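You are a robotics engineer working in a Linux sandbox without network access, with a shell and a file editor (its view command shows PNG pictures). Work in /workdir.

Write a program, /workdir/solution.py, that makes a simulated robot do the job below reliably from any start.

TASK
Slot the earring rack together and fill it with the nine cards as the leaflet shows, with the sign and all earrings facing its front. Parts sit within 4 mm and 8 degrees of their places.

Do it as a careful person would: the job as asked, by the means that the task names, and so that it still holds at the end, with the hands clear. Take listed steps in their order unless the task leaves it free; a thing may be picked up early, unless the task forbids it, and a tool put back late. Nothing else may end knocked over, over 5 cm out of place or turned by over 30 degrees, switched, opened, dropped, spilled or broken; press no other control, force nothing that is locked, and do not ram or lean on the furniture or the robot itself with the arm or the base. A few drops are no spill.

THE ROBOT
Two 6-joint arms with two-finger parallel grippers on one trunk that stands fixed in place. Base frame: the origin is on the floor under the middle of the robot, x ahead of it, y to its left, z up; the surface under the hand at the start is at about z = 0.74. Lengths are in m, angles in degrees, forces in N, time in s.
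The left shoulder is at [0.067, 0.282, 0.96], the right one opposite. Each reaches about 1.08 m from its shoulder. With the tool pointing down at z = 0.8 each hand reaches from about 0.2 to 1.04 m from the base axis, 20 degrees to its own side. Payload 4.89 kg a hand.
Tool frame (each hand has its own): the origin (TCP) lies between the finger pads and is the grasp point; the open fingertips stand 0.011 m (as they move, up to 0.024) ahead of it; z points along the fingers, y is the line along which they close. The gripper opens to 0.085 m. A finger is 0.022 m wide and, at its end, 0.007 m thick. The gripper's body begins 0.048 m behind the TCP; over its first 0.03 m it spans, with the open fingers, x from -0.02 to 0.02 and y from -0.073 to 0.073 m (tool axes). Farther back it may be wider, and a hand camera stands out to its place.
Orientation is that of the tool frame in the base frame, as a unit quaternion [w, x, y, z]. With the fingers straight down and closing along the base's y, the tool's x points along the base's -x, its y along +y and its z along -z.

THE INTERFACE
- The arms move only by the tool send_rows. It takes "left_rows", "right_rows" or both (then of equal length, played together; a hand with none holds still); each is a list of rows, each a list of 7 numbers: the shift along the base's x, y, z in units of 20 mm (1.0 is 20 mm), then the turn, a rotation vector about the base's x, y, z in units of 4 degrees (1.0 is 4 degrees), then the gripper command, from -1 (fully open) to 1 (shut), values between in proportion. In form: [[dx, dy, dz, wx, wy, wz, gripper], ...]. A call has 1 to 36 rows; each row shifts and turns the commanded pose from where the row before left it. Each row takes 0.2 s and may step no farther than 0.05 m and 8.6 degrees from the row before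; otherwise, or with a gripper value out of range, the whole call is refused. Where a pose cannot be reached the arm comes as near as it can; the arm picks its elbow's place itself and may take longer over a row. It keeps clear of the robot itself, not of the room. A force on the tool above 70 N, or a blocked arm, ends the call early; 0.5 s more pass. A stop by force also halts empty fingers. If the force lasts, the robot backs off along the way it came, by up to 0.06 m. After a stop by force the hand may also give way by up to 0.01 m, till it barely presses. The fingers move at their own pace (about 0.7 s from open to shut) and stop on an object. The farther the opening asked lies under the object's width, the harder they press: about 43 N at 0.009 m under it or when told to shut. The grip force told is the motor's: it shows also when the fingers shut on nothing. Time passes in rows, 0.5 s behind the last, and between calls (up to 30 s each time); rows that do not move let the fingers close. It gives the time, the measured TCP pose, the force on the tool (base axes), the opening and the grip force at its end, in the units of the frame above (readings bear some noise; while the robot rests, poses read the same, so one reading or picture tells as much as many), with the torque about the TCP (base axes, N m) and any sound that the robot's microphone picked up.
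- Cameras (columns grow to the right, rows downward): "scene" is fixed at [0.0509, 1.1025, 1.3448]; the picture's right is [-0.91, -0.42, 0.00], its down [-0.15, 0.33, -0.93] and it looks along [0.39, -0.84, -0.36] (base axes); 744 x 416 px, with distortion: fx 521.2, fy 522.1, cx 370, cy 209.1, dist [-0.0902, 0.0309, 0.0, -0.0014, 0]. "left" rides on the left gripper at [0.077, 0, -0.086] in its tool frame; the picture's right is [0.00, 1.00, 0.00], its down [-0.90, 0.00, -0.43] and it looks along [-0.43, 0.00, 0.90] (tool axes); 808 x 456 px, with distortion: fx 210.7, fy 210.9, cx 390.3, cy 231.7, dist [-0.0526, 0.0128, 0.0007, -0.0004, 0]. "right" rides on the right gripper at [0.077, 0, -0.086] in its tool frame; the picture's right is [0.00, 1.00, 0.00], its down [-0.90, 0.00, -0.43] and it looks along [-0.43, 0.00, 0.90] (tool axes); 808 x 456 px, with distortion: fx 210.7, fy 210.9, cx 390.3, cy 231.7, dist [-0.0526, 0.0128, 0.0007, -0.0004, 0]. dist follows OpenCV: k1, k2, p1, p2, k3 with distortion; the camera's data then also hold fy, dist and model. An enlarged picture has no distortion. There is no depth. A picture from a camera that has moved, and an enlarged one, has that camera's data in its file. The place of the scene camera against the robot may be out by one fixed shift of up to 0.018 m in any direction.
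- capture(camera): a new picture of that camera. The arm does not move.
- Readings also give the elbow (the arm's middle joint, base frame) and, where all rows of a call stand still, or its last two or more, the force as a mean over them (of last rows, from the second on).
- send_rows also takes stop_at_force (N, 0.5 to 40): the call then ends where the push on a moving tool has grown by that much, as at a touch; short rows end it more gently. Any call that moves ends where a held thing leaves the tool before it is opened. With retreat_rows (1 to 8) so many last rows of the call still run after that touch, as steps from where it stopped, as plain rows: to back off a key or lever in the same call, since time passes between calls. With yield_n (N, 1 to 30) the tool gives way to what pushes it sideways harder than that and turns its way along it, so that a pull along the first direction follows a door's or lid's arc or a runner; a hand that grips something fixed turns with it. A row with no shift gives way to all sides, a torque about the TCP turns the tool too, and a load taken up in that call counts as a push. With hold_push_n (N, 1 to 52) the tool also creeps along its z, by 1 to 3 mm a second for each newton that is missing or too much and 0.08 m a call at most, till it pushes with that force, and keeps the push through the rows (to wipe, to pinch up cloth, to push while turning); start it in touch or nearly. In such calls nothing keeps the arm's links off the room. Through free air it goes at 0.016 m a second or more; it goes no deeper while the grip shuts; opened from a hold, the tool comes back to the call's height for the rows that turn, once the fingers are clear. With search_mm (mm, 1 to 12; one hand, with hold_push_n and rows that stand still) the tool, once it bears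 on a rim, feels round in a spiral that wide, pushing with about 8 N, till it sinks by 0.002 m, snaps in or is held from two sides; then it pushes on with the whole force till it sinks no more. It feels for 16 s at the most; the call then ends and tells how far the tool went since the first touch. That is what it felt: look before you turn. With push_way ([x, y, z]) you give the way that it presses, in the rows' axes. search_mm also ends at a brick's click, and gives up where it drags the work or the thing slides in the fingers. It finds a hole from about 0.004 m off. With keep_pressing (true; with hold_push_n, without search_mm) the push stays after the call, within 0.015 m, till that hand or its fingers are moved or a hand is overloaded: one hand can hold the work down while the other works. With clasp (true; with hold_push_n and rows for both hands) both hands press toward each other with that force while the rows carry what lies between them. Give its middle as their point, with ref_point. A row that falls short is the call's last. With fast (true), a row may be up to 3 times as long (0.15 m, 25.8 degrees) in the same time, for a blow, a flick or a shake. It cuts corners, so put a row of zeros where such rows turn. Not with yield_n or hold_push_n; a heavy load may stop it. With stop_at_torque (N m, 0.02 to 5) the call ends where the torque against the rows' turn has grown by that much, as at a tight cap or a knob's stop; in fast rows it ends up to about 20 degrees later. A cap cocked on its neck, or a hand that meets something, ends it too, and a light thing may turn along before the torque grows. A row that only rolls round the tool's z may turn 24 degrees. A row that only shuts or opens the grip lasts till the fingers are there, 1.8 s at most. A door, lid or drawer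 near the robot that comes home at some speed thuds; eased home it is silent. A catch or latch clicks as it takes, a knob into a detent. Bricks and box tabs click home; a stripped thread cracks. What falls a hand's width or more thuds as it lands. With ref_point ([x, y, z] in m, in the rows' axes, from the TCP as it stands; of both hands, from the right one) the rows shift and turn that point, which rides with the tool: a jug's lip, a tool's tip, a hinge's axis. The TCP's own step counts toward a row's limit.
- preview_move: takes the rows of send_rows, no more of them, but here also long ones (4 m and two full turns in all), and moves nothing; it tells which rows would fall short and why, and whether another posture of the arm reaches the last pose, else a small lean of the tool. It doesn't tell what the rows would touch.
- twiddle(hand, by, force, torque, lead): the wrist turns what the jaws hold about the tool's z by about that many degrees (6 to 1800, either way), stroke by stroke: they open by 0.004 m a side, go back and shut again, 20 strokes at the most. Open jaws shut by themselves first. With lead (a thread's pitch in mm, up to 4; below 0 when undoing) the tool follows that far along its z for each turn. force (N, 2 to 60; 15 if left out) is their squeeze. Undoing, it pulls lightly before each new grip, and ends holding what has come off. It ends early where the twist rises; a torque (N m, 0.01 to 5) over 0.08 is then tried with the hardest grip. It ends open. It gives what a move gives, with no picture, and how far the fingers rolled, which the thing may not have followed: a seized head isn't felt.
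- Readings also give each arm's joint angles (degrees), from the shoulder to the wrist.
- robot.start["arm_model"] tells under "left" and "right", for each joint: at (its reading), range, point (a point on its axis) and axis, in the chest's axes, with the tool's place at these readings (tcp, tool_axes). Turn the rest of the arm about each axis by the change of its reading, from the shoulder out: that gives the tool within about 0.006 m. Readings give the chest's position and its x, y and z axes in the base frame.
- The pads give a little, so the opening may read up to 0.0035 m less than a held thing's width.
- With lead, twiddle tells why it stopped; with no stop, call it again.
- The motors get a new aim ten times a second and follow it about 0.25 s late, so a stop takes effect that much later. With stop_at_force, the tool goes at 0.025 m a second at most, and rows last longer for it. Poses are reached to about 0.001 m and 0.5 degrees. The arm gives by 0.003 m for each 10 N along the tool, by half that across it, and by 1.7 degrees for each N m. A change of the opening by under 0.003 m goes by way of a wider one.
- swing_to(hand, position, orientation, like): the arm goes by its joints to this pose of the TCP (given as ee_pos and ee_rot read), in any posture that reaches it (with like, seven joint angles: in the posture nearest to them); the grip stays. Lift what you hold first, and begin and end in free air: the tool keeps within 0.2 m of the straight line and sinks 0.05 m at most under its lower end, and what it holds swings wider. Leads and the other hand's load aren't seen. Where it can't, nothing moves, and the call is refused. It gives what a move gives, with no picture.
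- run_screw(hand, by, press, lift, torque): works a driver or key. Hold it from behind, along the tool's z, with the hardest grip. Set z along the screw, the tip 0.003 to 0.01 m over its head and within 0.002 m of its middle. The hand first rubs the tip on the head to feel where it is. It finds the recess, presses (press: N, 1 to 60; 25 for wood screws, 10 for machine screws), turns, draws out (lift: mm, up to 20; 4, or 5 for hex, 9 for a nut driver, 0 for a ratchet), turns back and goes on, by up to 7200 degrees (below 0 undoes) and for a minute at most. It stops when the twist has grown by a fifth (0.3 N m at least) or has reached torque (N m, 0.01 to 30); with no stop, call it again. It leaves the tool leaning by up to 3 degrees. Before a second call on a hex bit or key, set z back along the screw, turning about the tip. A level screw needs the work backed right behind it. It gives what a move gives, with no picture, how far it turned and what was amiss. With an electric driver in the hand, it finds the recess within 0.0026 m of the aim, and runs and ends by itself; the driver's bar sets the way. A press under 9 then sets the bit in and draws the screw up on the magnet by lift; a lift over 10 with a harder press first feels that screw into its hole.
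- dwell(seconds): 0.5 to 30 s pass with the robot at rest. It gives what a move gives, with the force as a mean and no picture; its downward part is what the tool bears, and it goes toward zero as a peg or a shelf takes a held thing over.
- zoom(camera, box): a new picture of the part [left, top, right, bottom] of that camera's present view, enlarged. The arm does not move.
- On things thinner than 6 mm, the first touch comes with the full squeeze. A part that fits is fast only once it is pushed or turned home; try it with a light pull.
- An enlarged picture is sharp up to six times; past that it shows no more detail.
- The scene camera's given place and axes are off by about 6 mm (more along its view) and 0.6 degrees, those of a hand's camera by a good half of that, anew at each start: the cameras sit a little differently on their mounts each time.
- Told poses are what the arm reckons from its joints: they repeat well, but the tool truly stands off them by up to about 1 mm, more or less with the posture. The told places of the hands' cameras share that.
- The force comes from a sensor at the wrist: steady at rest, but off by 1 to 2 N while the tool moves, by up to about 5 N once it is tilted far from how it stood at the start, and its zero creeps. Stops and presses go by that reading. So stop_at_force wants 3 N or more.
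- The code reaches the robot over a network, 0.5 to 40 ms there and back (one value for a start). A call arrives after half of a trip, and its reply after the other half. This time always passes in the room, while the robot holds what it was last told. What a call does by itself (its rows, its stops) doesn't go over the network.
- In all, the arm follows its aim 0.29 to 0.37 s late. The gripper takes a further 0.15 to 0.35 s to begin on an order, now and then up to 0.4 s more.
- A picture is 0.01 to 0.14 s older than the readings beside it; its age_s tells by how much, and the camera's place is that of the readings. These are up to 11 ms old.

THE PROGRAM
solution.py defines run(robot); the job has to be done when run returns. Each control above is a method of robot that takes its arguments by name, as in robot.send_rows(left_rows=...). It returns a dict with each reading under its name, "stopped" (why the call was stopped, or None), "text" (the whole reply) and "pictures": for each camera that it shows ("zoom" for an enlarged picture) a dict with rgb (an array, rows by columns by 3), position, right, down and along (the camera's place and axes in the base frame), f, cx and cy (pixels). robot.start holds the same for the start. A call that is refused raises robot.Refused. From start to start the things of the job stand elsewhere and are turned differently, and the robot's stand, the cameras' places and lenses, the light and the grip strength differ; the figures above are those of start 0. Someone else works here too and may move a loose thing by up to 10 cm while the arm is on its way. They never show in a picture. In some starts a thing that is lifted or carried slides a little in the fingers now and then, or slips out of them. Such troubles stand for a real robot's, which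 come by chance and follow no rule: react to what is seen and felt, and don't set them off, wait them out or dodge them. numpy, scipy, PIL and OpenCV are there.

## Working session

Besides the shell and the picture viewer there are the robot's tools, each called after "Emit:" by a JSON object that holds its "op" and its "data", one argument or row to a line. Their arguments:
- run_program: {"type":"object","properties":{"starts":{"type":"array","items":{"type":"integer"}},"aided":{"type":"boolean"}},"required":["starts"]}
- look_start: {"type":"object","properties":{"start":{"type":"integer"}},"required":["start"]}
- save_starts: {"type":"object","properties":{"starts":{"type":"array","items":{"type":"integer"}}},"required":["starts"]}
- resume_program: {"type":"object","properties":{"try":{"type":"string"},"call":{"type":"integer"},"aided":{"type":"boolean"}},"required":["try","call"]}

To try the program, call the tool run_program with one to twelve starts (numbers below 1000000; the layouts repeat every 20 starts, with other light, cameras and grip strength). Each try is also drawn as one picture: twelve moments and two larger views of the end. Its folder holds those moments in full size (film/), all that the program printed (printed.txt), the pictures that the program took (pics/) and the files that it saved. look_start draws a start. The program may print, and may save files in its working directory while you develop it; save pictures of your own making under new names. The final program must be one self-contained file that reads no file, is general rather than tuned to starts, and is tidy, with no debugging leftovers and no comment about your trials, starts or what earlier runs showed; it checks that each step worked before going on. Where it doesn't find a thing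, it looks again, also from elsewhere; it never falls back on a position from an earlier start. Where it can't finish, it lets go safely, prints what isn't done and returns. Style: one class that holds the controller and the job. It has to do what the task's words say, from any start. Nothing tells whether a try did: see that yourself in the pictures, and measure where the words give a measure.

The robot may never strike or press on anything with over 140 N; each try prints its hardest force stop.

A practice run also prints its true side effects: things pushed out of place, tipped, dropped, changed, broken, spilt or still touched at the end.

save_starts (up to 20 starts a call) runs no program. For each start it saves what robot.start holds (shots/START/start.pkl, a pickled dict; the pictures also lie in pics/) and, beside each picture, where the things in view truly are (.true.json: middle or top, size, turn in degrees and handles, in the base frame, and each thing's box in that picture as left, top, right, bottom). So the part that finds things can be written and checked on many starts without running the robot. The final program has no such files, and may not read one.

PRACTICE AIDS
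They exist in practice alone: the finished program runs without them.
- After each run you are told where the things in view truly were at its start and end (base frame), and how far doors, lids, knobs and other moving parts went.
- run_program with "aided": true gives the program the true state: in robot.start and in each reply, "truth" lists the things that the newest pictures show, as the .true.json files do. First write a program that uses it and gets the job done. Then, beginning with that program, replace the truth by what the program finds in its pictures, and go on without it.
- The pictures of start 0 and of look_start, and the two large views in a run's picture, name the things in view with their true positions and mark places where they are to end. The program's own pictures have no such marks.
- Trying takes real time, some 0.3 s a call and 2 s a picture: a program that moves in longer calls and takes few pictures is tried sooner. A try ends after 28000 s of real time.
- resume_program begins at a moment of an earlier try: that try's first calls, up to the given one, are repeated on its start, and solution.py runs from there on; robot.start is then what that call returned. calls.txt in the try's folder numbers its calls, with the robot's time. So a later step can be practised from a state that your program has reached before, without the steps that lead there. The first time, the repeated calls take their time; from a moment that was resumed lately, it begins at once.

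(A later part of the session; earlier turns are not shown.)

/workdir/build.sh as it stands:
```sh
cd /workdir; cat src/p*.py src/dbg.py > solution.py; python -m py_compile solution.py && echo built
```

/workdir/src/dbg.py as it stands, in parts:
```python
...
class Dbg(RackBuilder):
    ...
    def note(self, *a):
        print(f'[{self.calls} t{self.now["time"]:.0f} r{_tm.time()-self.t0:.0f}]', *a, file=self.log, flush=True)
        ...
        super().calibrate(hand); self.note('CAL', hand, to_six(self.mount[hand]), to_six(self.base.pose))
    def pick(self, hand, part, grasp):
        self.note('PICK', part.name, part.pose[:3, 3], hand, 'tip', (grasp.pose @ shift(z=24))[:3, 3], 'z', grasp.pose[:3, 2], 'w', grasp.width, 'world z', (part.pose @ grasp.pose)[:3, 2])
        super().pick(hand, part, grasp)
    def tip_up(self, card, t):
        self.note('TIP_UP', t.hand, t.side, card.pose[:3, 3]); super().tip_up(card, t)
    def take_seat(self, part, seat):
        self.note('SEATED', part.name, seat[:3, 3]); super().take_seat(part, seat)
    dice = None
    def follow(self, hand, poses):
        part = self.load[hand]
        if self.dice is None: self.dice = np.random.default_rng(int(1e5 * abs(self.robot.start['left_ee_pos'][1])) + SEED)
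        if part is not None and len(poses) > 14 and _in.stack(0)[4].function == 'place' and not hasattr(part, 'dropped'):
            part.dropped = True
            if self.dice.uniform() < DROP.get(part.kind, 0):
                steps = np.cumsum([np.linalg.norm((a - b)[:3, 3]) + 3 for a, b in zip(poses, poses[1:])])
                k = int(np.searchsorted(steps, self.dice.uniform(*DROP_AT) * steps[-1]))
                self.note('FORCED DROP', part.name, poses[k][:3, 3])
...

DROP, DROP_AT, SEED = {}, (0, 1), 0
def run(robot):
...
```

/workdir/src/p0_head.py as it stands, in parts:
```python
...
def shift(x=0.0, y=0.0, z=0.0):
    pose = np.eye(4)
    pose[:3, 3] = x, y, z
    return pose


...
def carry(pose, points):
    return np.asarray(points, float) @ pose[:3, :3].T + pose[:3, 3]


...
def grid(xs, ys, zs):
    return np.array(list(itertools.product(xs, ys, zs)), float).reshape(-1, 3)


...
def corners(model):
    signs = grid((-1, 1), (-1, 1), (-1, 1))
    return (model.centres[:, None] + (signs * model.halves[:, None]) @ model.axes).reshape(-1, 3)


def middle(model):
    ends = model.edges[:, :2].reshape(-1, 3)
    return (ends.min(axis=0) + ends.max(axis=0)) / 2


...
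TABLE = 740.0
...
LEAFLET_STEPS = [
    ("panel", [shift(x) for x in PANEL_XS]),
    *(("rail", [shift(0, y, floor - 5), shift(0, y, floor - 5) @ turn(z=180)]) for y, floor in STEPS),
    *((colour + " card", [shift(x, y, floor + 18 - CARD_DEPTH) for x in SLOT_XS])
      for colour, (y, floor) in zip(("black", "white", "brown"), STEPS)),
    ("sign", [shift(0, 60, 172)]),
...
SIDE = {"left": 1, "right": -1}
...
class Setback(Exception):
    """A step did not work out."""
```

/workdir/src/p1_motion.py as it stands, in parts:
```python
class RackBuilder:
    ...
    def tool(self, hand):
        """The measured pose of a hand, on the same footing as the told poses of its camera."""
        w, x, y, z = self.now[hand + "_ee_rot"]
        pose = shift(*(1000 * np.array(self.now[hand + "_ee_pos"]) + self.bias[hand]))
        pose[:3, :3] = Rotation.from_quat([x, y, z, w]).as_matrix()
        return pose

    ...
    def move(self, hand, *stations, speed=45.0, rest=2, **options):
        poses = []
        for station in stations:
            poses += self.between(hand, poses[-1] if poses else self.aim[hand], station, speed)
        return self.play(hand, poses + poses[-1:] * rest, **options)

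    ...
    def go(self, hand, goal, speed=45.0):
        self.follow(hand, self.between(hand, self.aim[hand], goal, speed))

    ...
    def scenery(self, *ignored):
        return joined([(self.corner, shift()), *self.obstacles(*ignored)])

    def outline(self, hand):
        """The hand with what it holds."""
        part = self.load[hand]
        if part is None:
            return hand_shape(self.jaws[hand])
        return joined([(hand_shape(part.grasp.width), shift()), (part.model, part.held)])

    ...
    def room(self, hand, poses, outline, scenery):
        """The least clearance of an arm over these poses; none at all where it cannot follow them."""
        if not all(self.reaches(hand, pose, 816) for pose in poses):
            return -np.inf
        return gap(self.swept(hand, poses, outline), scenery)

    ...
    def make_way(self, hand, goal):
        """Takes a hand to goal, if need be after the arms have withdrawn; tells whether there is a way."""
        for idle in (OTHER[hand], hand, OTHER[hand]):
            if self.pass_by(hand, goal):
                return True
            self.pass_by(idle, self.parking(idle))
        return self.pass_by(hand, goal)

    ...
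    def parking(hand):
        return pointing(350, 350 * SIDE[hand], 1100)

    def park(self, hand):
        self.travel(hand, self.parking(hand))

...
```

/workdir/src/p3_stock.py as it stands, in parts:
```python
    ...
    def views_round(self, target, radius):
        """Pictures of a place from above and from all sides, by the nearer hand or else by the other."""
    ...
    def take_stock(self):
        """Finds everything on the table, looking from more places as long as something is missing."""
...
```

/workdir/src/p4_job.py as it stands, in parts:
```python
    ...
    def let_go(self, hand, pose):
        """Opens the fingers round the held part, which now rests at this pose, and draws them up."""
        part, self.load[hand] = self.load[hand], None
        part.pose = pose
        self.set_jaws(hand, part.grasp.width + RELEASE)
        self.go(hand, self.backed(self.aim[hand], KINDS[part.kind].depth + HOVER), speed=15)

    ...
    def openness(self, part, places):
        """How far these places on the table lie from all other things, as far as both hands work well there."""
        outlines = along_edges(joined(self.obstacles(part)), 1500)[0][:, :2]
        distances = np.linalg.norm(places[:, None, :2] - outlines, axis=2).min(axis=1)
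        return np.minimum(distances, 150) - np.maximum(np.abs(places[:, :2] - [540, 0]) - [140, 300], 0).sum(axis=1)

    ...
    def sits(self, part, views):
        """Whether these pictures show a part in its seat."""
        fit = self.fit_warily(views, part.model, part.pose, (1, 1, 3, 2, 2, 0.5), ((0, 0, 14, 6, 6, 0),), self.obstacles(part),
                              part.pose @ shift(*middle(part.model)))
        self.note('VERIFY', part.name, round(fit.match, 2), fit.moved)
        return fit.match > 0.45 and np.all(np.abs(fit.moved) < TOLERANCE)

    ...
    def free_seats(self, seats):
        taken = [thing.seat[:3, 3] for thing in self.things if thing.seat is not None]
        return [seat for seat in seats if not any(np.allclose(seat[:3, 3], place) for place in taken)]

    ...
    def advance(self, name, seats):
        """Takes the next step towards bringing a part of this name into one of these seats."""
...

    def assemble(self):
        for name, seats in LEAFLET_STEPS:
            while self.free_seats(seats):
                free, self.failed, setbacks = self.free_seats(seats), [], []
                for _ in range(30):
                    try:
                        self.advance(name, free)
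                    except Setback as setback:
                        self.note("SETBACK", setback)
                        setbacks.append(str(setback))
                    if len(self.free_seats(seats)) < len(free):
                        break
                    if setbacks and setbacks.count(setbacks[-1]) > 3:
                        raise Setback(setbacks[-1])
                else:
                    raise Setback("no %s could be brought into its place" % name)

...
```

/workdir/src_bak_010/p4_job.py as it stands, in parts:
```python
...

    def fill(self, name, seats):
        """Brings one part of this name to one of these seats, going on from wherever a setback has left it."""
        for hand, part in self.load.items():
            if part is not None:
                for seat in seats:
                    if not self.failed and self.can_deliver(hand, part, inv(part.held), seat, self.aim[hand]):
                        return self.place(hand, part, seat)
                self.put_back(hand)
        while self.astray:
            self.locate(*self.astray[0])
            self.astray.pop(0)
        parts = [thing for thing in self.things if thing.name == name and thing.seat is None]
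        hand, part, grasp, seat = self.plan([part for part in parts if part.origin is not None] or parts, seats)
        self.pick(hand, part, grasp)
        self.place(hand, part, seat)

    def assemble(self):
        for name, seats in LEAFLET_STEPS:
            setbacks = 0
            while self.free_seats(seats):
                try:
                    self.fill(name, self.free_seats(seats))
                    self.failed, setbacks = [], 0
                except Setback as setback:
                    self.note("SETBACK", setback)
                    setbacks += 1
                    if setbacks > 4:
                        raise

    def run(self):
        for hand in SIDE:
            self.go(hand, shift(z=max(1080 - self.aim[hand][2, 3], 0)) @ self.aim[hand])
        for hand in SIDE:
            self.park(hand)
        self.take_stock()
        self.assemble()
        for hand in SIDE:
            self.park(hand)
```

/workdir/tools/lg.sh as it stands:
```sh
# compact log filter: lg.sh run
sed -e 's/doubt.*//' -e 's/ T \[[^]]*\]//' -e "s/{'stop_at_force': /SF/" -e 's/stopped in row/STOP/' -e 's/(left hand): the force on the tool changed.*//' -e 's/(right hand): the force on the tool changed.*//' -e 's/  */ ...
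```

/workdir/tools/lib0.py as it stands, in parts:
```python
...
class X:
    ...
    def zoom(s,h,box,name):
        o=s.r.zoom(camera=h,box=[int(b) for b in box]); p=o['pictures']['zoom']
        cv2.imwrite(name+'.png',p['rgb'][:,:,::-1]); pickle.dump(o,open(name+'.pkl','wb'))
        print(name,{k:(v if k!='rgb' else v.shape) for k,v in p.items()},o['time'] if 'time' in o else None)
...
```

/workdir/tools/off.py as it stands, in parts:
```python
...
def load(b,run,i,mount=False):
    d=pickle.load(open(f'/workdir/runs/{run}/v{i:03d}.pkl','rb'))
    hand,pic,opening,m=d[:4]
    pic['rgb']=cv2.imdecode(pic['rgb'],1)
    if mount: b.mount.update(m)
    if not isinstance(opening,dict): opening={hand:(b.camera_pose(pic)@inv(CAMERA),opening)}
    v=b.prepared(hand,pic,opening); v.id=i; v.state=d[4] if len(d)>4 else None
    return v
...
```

```bash
cd /workdir && sh tools/lg.sh 014_start9 | grep -v "fit refit\|fit locate\|fit best_turn\|fit <listcomp>" | cut -c1-230 | sed -n 17,90p
```

```text
[10 t415] HUNT black card [(0.73, 0.95, array([697., 42., 745.]))]
[10 t415] TURNS [0.55 0.25 0.55 0.25] [0.95 0.95 0.95 0.95]
[10 t415] LOCATE black card [697.29 41.52 745.1 ] y [0. 0. 1.] z [-1. 0.01 0. ] False False
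[10 t415] TIP_UP left -1.0 [729.29 41.34 745.1 ]
[16 t448] play l 20 SF3.5} err [0.8 -1.91 -1.44 -0.22 -0.28 0.1 ] F [0.4 0.2 0.6] w0.0/20.4 STOP 18 
[16 t448] TRUTH black earring card [698. 44. 752.] -90.0 90
[18 t448] fit fit_warily v [7, 8] m0.51 moved [0.4 -0.23 -0.32 0.35 0.27 0.87] 
[18 t448] fit fit_warily v [7, 8] m0.91 moved [0.92 -0.21 -0.34 0.18 0.42 2.6 ] 
[18 t448] TIPPED 0.9080459770114943 [0.92 -0.21 -0.34 0.18 0.42 2.6 ]
[20 t454] play r 11 SF5} err [0.41 0.06 -0.07 -0.11 -0.03 -0.36] F [1.3 1.2 -2.5] w0.0/20.4 
[21 t455] play r 1 err [0.41 0.13 -0.14 -0.11 -0.03 -0.36] F [1.2 1.4 -2.4] w0.0/1.3 
[22 t457] play l 8 err [-0.43 -0.29 -0.17 -0. 0. 0. ] F [0.4 -0.4 -0.3] w0.0/1.3 
[22 t457] held [1.25 -3.66 -2.13] 89
[23 t459] play r 7 err [0.73 -0.11 0.13 -0.11 -0.03 -0.36] F [0.7 1.5 -3.4] w0.0/1.3 
[23 t459] held [1.96 -3.74 -2.22] 89
[24 t467] play r 33 err [-0.26 -0.49 0.86 -0.09 0.03 -0.33] F [2.5 -0.9 0. ] w0.0/1.3 
[24 t467] held [1.79 -1.44 -0.88] 87
[25 t469] play l 9 err [-0.25 -0.58 0.25 0.14 0.25 0.05] F [0.3 0.4 -0.2] w0.0/1.3 
[25 t469] held [1.71 -1.38 -0.74] 87
[27 t469] fit fit_warily v [9, 10] m0.93 moved [-1.89 -0.16 -0.74 -0.57 0.96 0.01] 
[27 t469] EXAMINE black card 0.93 [-1.89 -0.16 -0.74 -0.57 0.96 0.01]
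[27 t469] TURNS [0.3 0.31 0.36 0.85] [0.95 0.95 0.95 0.95]
[28 t474] play l 18 err [-0.75 -0.8 0.01 0.23 0. 0.11] F [0. -0.5 0.3] w16.8/1.3 
[28 t474] held [0.3 -1.33 1.23] 87
[29 t479] play r 21 err [0.83 -0.94 -0.05 0.06 0.14 0. ] F [-0.3 1.9 -3.4] w16.8/1.3 
[29 t479] held [-0.69 -2.26 -0.95] 68
[30 t486] play l 32 err [-0.57 -0.29 0.23 0.29 0.27 -0.07] F [0.4 0.4 0.3] w16.8/1.3 
[30 t486] held [-0.77 -2.31 -0.99] 68
[31 t488] play l 6 err [-0.03 -0.22 0.66 0.36 0.08 0.13] F [0.6 0.7 0. ] w16.8/1.3 
[31 t488] held [-0.05 -1.78 -0.53] 68
[32 t488] fit fit_warily v [11] m0.92 moved [0.56 0.17 -0.52 -0.05 -0.32 -0.65] 
[32 t488] HANDOVER left 0.92 [0.56 0.17 -0.52 -0.05 -0.32 -0.65] grasp [-0. 0. 74. 0. 180. 0.] tools [[0.27 0.55 -0.79]
 [668.32 -34.28 863.41]] [0.5 -0.77 -0.39]
[33 t492] play l 12 SF5} err [-0.04 0.13 0.46 0.17 0.26 -0.07] F [-0.1 0.2 0.4] w16.8/1.3 
[33 t492] held [-0.77 -2.31 -0.99] 68
[34 t493] play l 1 err [-0.07 -0.11 0.47 0.24 0.33 -0.08] F [-0.5 0.1 0.1] w1.3/1.3 
[34 t493] held [0.08 -1.93 -0.58] 68
[35 t494] play r 1 err [0.89 -0.78 -0.05 0.09 -0.01 -0.03] F [-0.6 1.8 -3.3] w1.3/10.7 
[35 t494] held [0.33 -2.47 -1.06] 68
[36 t497] play r 9 err [0.34 -1.33 -0.65 0.06 0.14 0. ] F [-0.5 1.8 -3.2] w1.3/10.7 
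[36 t497] held [0.33 -2.47 -1.06] 68
[37 t501] play r 18 err [1.28 0.62 -0.41 -0.23 0. 0. ] F [0.4 -0.3 -0.4] w1.3/10.7 
[37 t501] held [0.2 -2.36 -1.2 ] 68
[39 t512] play l 46 err [0.52 0.2 -0.9 0.22 -0.15 0.14] F [0.2 0. 0.5] w1.3/10.7 
[39 t512] held [-0.24 -3.18 -0.58] 0
[40 t515] play r 15 err [0.66 0.95 -0.5 -0.16 0.19 0.14] F [-0.4 1.5 -3.1] w1.3/10.7 
[40 t515] held [-0.15 -3.3 -0.58] 0
[42 t518] play l 6 SF5} err [0.52 -0.06 0.18 0.15 0.24 0.14] F [0.2 0.1 0.6] w1.3/10.7 
[42 t518] held [-0.01 -3.41 0.09] 1
[44 t518] fit second_view v [14] m0.89 moved [1.39 0.23 0.14 -0.13 -0.2 -0.05] 
[44 t518] fit fit_warily v [13, 14] m0.94 moved [0.36 0.29 -0.46 0.03 0.1 -0.02] 
[44 t518] LOAD black card 0.94 [0.36 0.29 -0.46 0.03 0.1 -0.02]
[45 t519] play l 4 SF6} err [-0. 0.27 0.3 0.13 0.38 0.26] F [-0.1 0. 0.7] w1.3/10.7 
[45 t519] held [0.36 -3.4 0.07] 1
[45 t519] error [0.1 0.28 13.84 0.06 0.33 -0.12]
[46 t523] play l 13 SF6} err [0.6 -0.22 -4.4 0.3 0.23 0.26] F [-0.5 -0.4 1.6] w1.3/10.7 STOP 13 
[46 t523] held [-0.3 -3.6 -0.44] 1
[46 t523] pressed [-0.23 -0.5 0.34 -0.12 0.18 -0.12]
[46 t523] SEATED black card [64. -48. 37.]
[47 t524] play l 1 err [-0. -0. 0.1 -0. -0. -0. ] F [-0.5 -0.2 0.8] w10.7/10.7 
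[47 t524] TRUTH black earring card [526. 13. 815.] 98.0 2
[49 t526] fit second_view v [15] m0.88 moved [1.52 0.16 0.1 -0.11 -0.21 -0.06] 
[49 t526] fit fit_warily v [15] m0.60 moved [0.02 -0.33 -0.79 0.23 0.25 -0.47] 
[49 t526] fit fit_warily v [15] m0.60 moved [0.07 -0.4 0.25 0.4 0.33 -0.48] 
[49 t526] VERIFY black card 0.6 [0.02 -0.33 -0.79 0.23 0.25 -0.47]
```

```bash
cd /workdir && ls view exp pics | head -80
```

```text
exp:
buckle.py
one.py
seesaw.py

pics:

view:
a.jpg
a.png
b.jpg
b.png
left0.jpg
left1.jpg
right0.jpg
right1.jpg
scene0.jpg
scene1.jpg
```

```bash
cd /workdir/tools && cat > leaf.py <<'E'
from off import *
import glob
best=None
for run in sorted(glob.glob('/workdir/runs/00[1-4]_start*'))[:8]:
    print(run,len(glob.glob(run+'/pics/*zoom.png')))
E
python3 leaf.py; ls /workdir/runs/001_start0/pics | head -40
```

```text
/workdir/runs/002_start1 0
/workdir/runs/003_start1 7
/workdir/runs/004_start7 16ls: cannot access '/workdir/runs/001_start0/pics': No such file or directory
```

```bash
cd /workdir && ls runs; ls runs/001*/ runs/001*/pics runs/003_start1/pics | head -80
```

```text
002_start1
003_start1
004_start7
005_start3
006_start0
006_start10
006_start14
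006_start18
006_start3
006_start7
007_start0
008_start1
008_start2
008_start3
008_start4
008_start5
008_start7
009_start0
009_start10
009_start11
009_start12
009_start13
009_start14
009_start2
009_start4
009_start6
009_start7
009_start8
009_start9
010_start10
010_start15
010_start16
010_start17
010_start18
010_start19
010_start2
010_start4
010_start6
010_start7
010_start8
010_start9
011_start9
012_start9
013_start9
014_start9
runs/003_start1/pics:
000_left.json
000_left.png
000_right.json
000_right.png
000_scene.json
000_scene.png
001_zoom.json
001_zoom.png
003_right.json
003_right.png
004_zoom.json
004_zoom.png
005_zoom.json
005_zoom.png
006_zoom.json
006_zoom.png
007_zoom.json
007_zoom.png
008_zoom.json
008_zoom.png
010_left.json
010_left.png
011_zoom.json
011_zoom.pngls: cannot access 'runs/001*/': No such file or directory
ls: cannot access 'runs/001*/pics': No such file or directory
```

```bash
cd /workdir && python3 - <<'E'
import cv2,glob,numpy as np
fs=sorted(glob.glob('runs/003_start1/pics/*zoom.png'))
ims=[cv2.resize(cv2.imread(f)[::-1,::-1],(606,342)) for f in fs][:6]
cv2.imwrite('view/a.jpg',np.vstack([np.hstack(ims[:3]),np.hstack(ims[3:6])]))
E
```

```text
(no output)
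```

View /workdir/view/a.jpg

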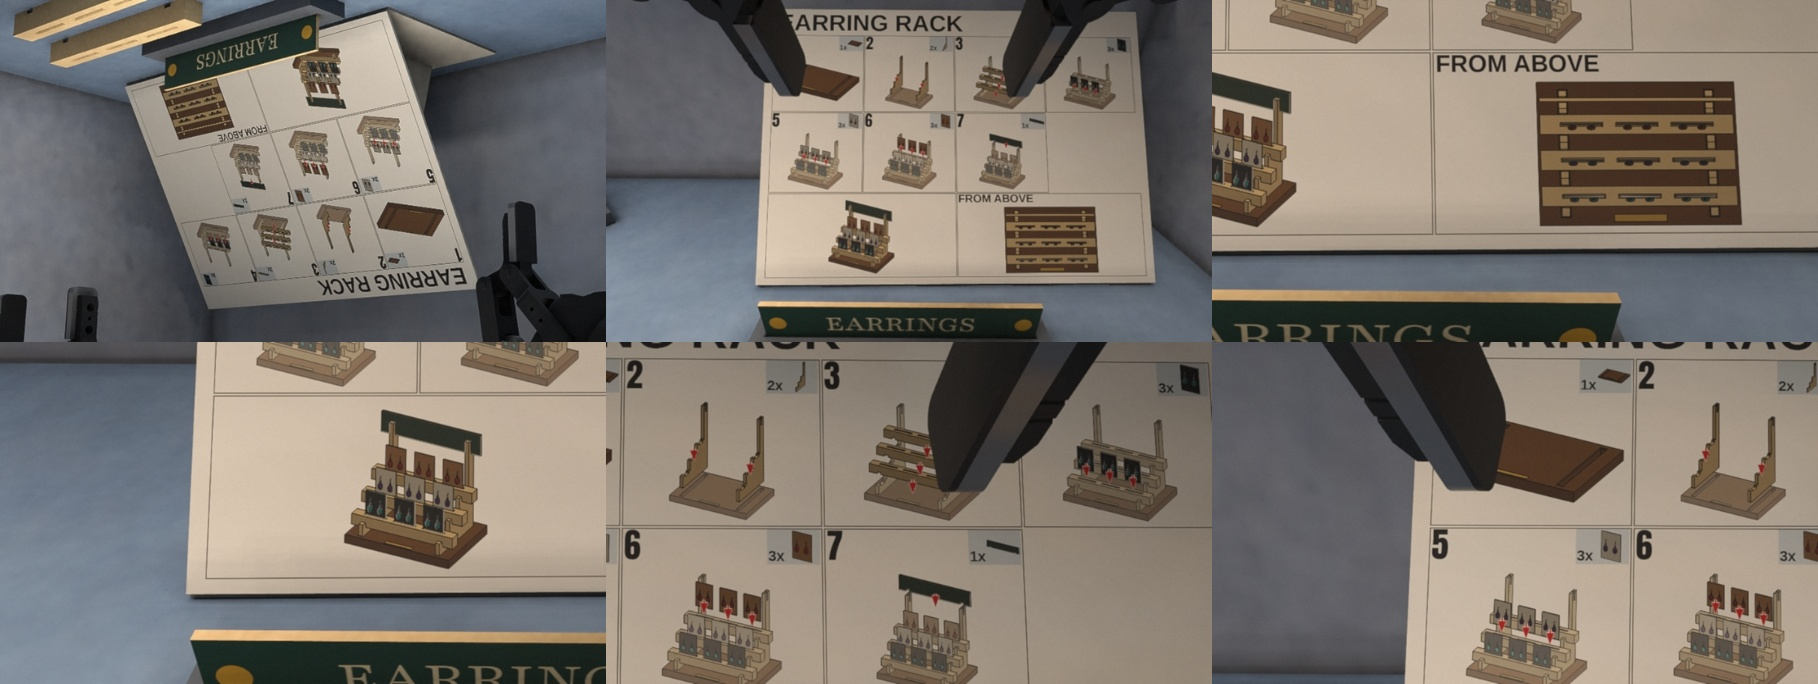

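```bash
cd /workdir && python3 - <<'E'
p='src/p4_job.py'; s=open(p).read()
i=s.index("    def assemble(self):")
s=s[:i]+'''    def fill(self, name, seats):
        """Brings one part of this name into one of these seats, and gives up when the same thing keeps going wrong."""
        self.failed, setbacks = [], []
        for _ in range(40):
            try:
                self.advance(name, seats)
            except Setback as setback:
                self.note("SETBACK", setback)
                setbacks.append(str(setback))
                if setbacks.count(setbacks[-1]) > 4:
                    raise
            if len(self.free_seats(seats)) < len(seats):
                return
        raise Setback("no %s could be brought into its place" % name)

    def inspect(self):
        """Looks the rack over, in which a loose rail or panel shows in what it carries; tells whether all sits well."""
        views = self.views_round(carry(self.base.pose, [0, 0, 100]), 140)
        loose = [part for part in self.things if part.kind in ("card", "sign") and not self.sits(part, views)]
        for part in loose:
            part.host, part.seat, part.astray = None, None, True
        return not loose

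    def assemble(self):
        for hand in SIDE:
            self.go(hand, shift(z=max(1080 - self.aim[hand][2, 3], 0)) @ self.aim[hand])
        for hand in SIDE:
            self.go(hand, self.parking(hand))
        self.take_stock()
        for _ in range(3):
            for name, seats in LEAFLET_STEPS:
                while self.free_seats(seats):
                    self.fill(name, self.free_seats(seats))
            if self.inspect():
                return
        raise Setback("not all parts sit as they should")

    def set_down(self, hand):
        """Lowers what a hand holds onto free table, and lets it go."""
        part, pose = self.load[hand], self.aim[hand]
        foot = np.r_[carry(pose @ part.held, middle(part.model))[:2], carry(pose, corners(self.outline(hand)))[:, 2].min()]
        places = grid(range(360, 761, 40), range(-320, 321, 40), [TABLE + 20])
        for place in places[np.argsort(-self.openness(part, places))[:30]]:
            goal = shift(*(place - foot)) @ pose
            if self.room(hand, [goal], self.outline(hand), self.scenery()) > 10 and self.make_way(hand, goal):
                self.move(hand, shift(z=-25) @ goal, speed=5, stop_at_force=4)
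                return self.let_go(hand, self.tool(hand) @ part.held)
        raise Setback("there is no room to set the %s down" % part.name)

    def run(self):
        troubles = (Setback, self.robot.Refused)
        try:
            self.assemble()
            print("The rack is put together and holds all nine cards.")
        except troubles as trouble:
            missing = dict.fromkeys(name for name, seats in LEAFLET_STEPS if self.free_seats(seats))
            print("Not finished: %s. Not in place: %s." % (trouble, ", ".join(missing)))
        for hand in SIDE:
            try:
                self.aim[hand] = self.tool(hand)
                if self.load[hand] is not None:
                    self.set_down(hand)
                self.park(hand)
            except troubles as trouble:
                print("The %s hand is not clear: %s." % (hand, trouble))
'''
open(p,'w').write(s)
p='src/dbg.py'; s=open(p).read()
s=s.replace("    dice = None\n",'''    def fill(self, name, seats):
        if not DROP: return super().fill(name, seats)
        try: super().fill(name, seats)
        except Setback as e:
            self.note('GAVE UP', name, e); print('GAVE UP', name, e, 'call', self.calls)
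            if 'card' not in name: raise
            for h in SIDE:
                if self.load[h] is not None: self.set_down(h)
            part = next((t for t in self.things if t.name == name and t.seat is None and t.origin is not None), None)
            if part is None: raise
            part.seat, part.kind, part.astray = seats[0], 'leaflet', False
    dice = None
''')
s=s.replace("DROP, DROP_AT, SEED = {}, (0, 1), 0","DROP, DROP_AT, SEED = {'card': 0.4}, (0.05, 0.95), 0")
open(p,'w').write(s)
E
sh build.sh && python3 -c "import solution"
```

```text
built
```

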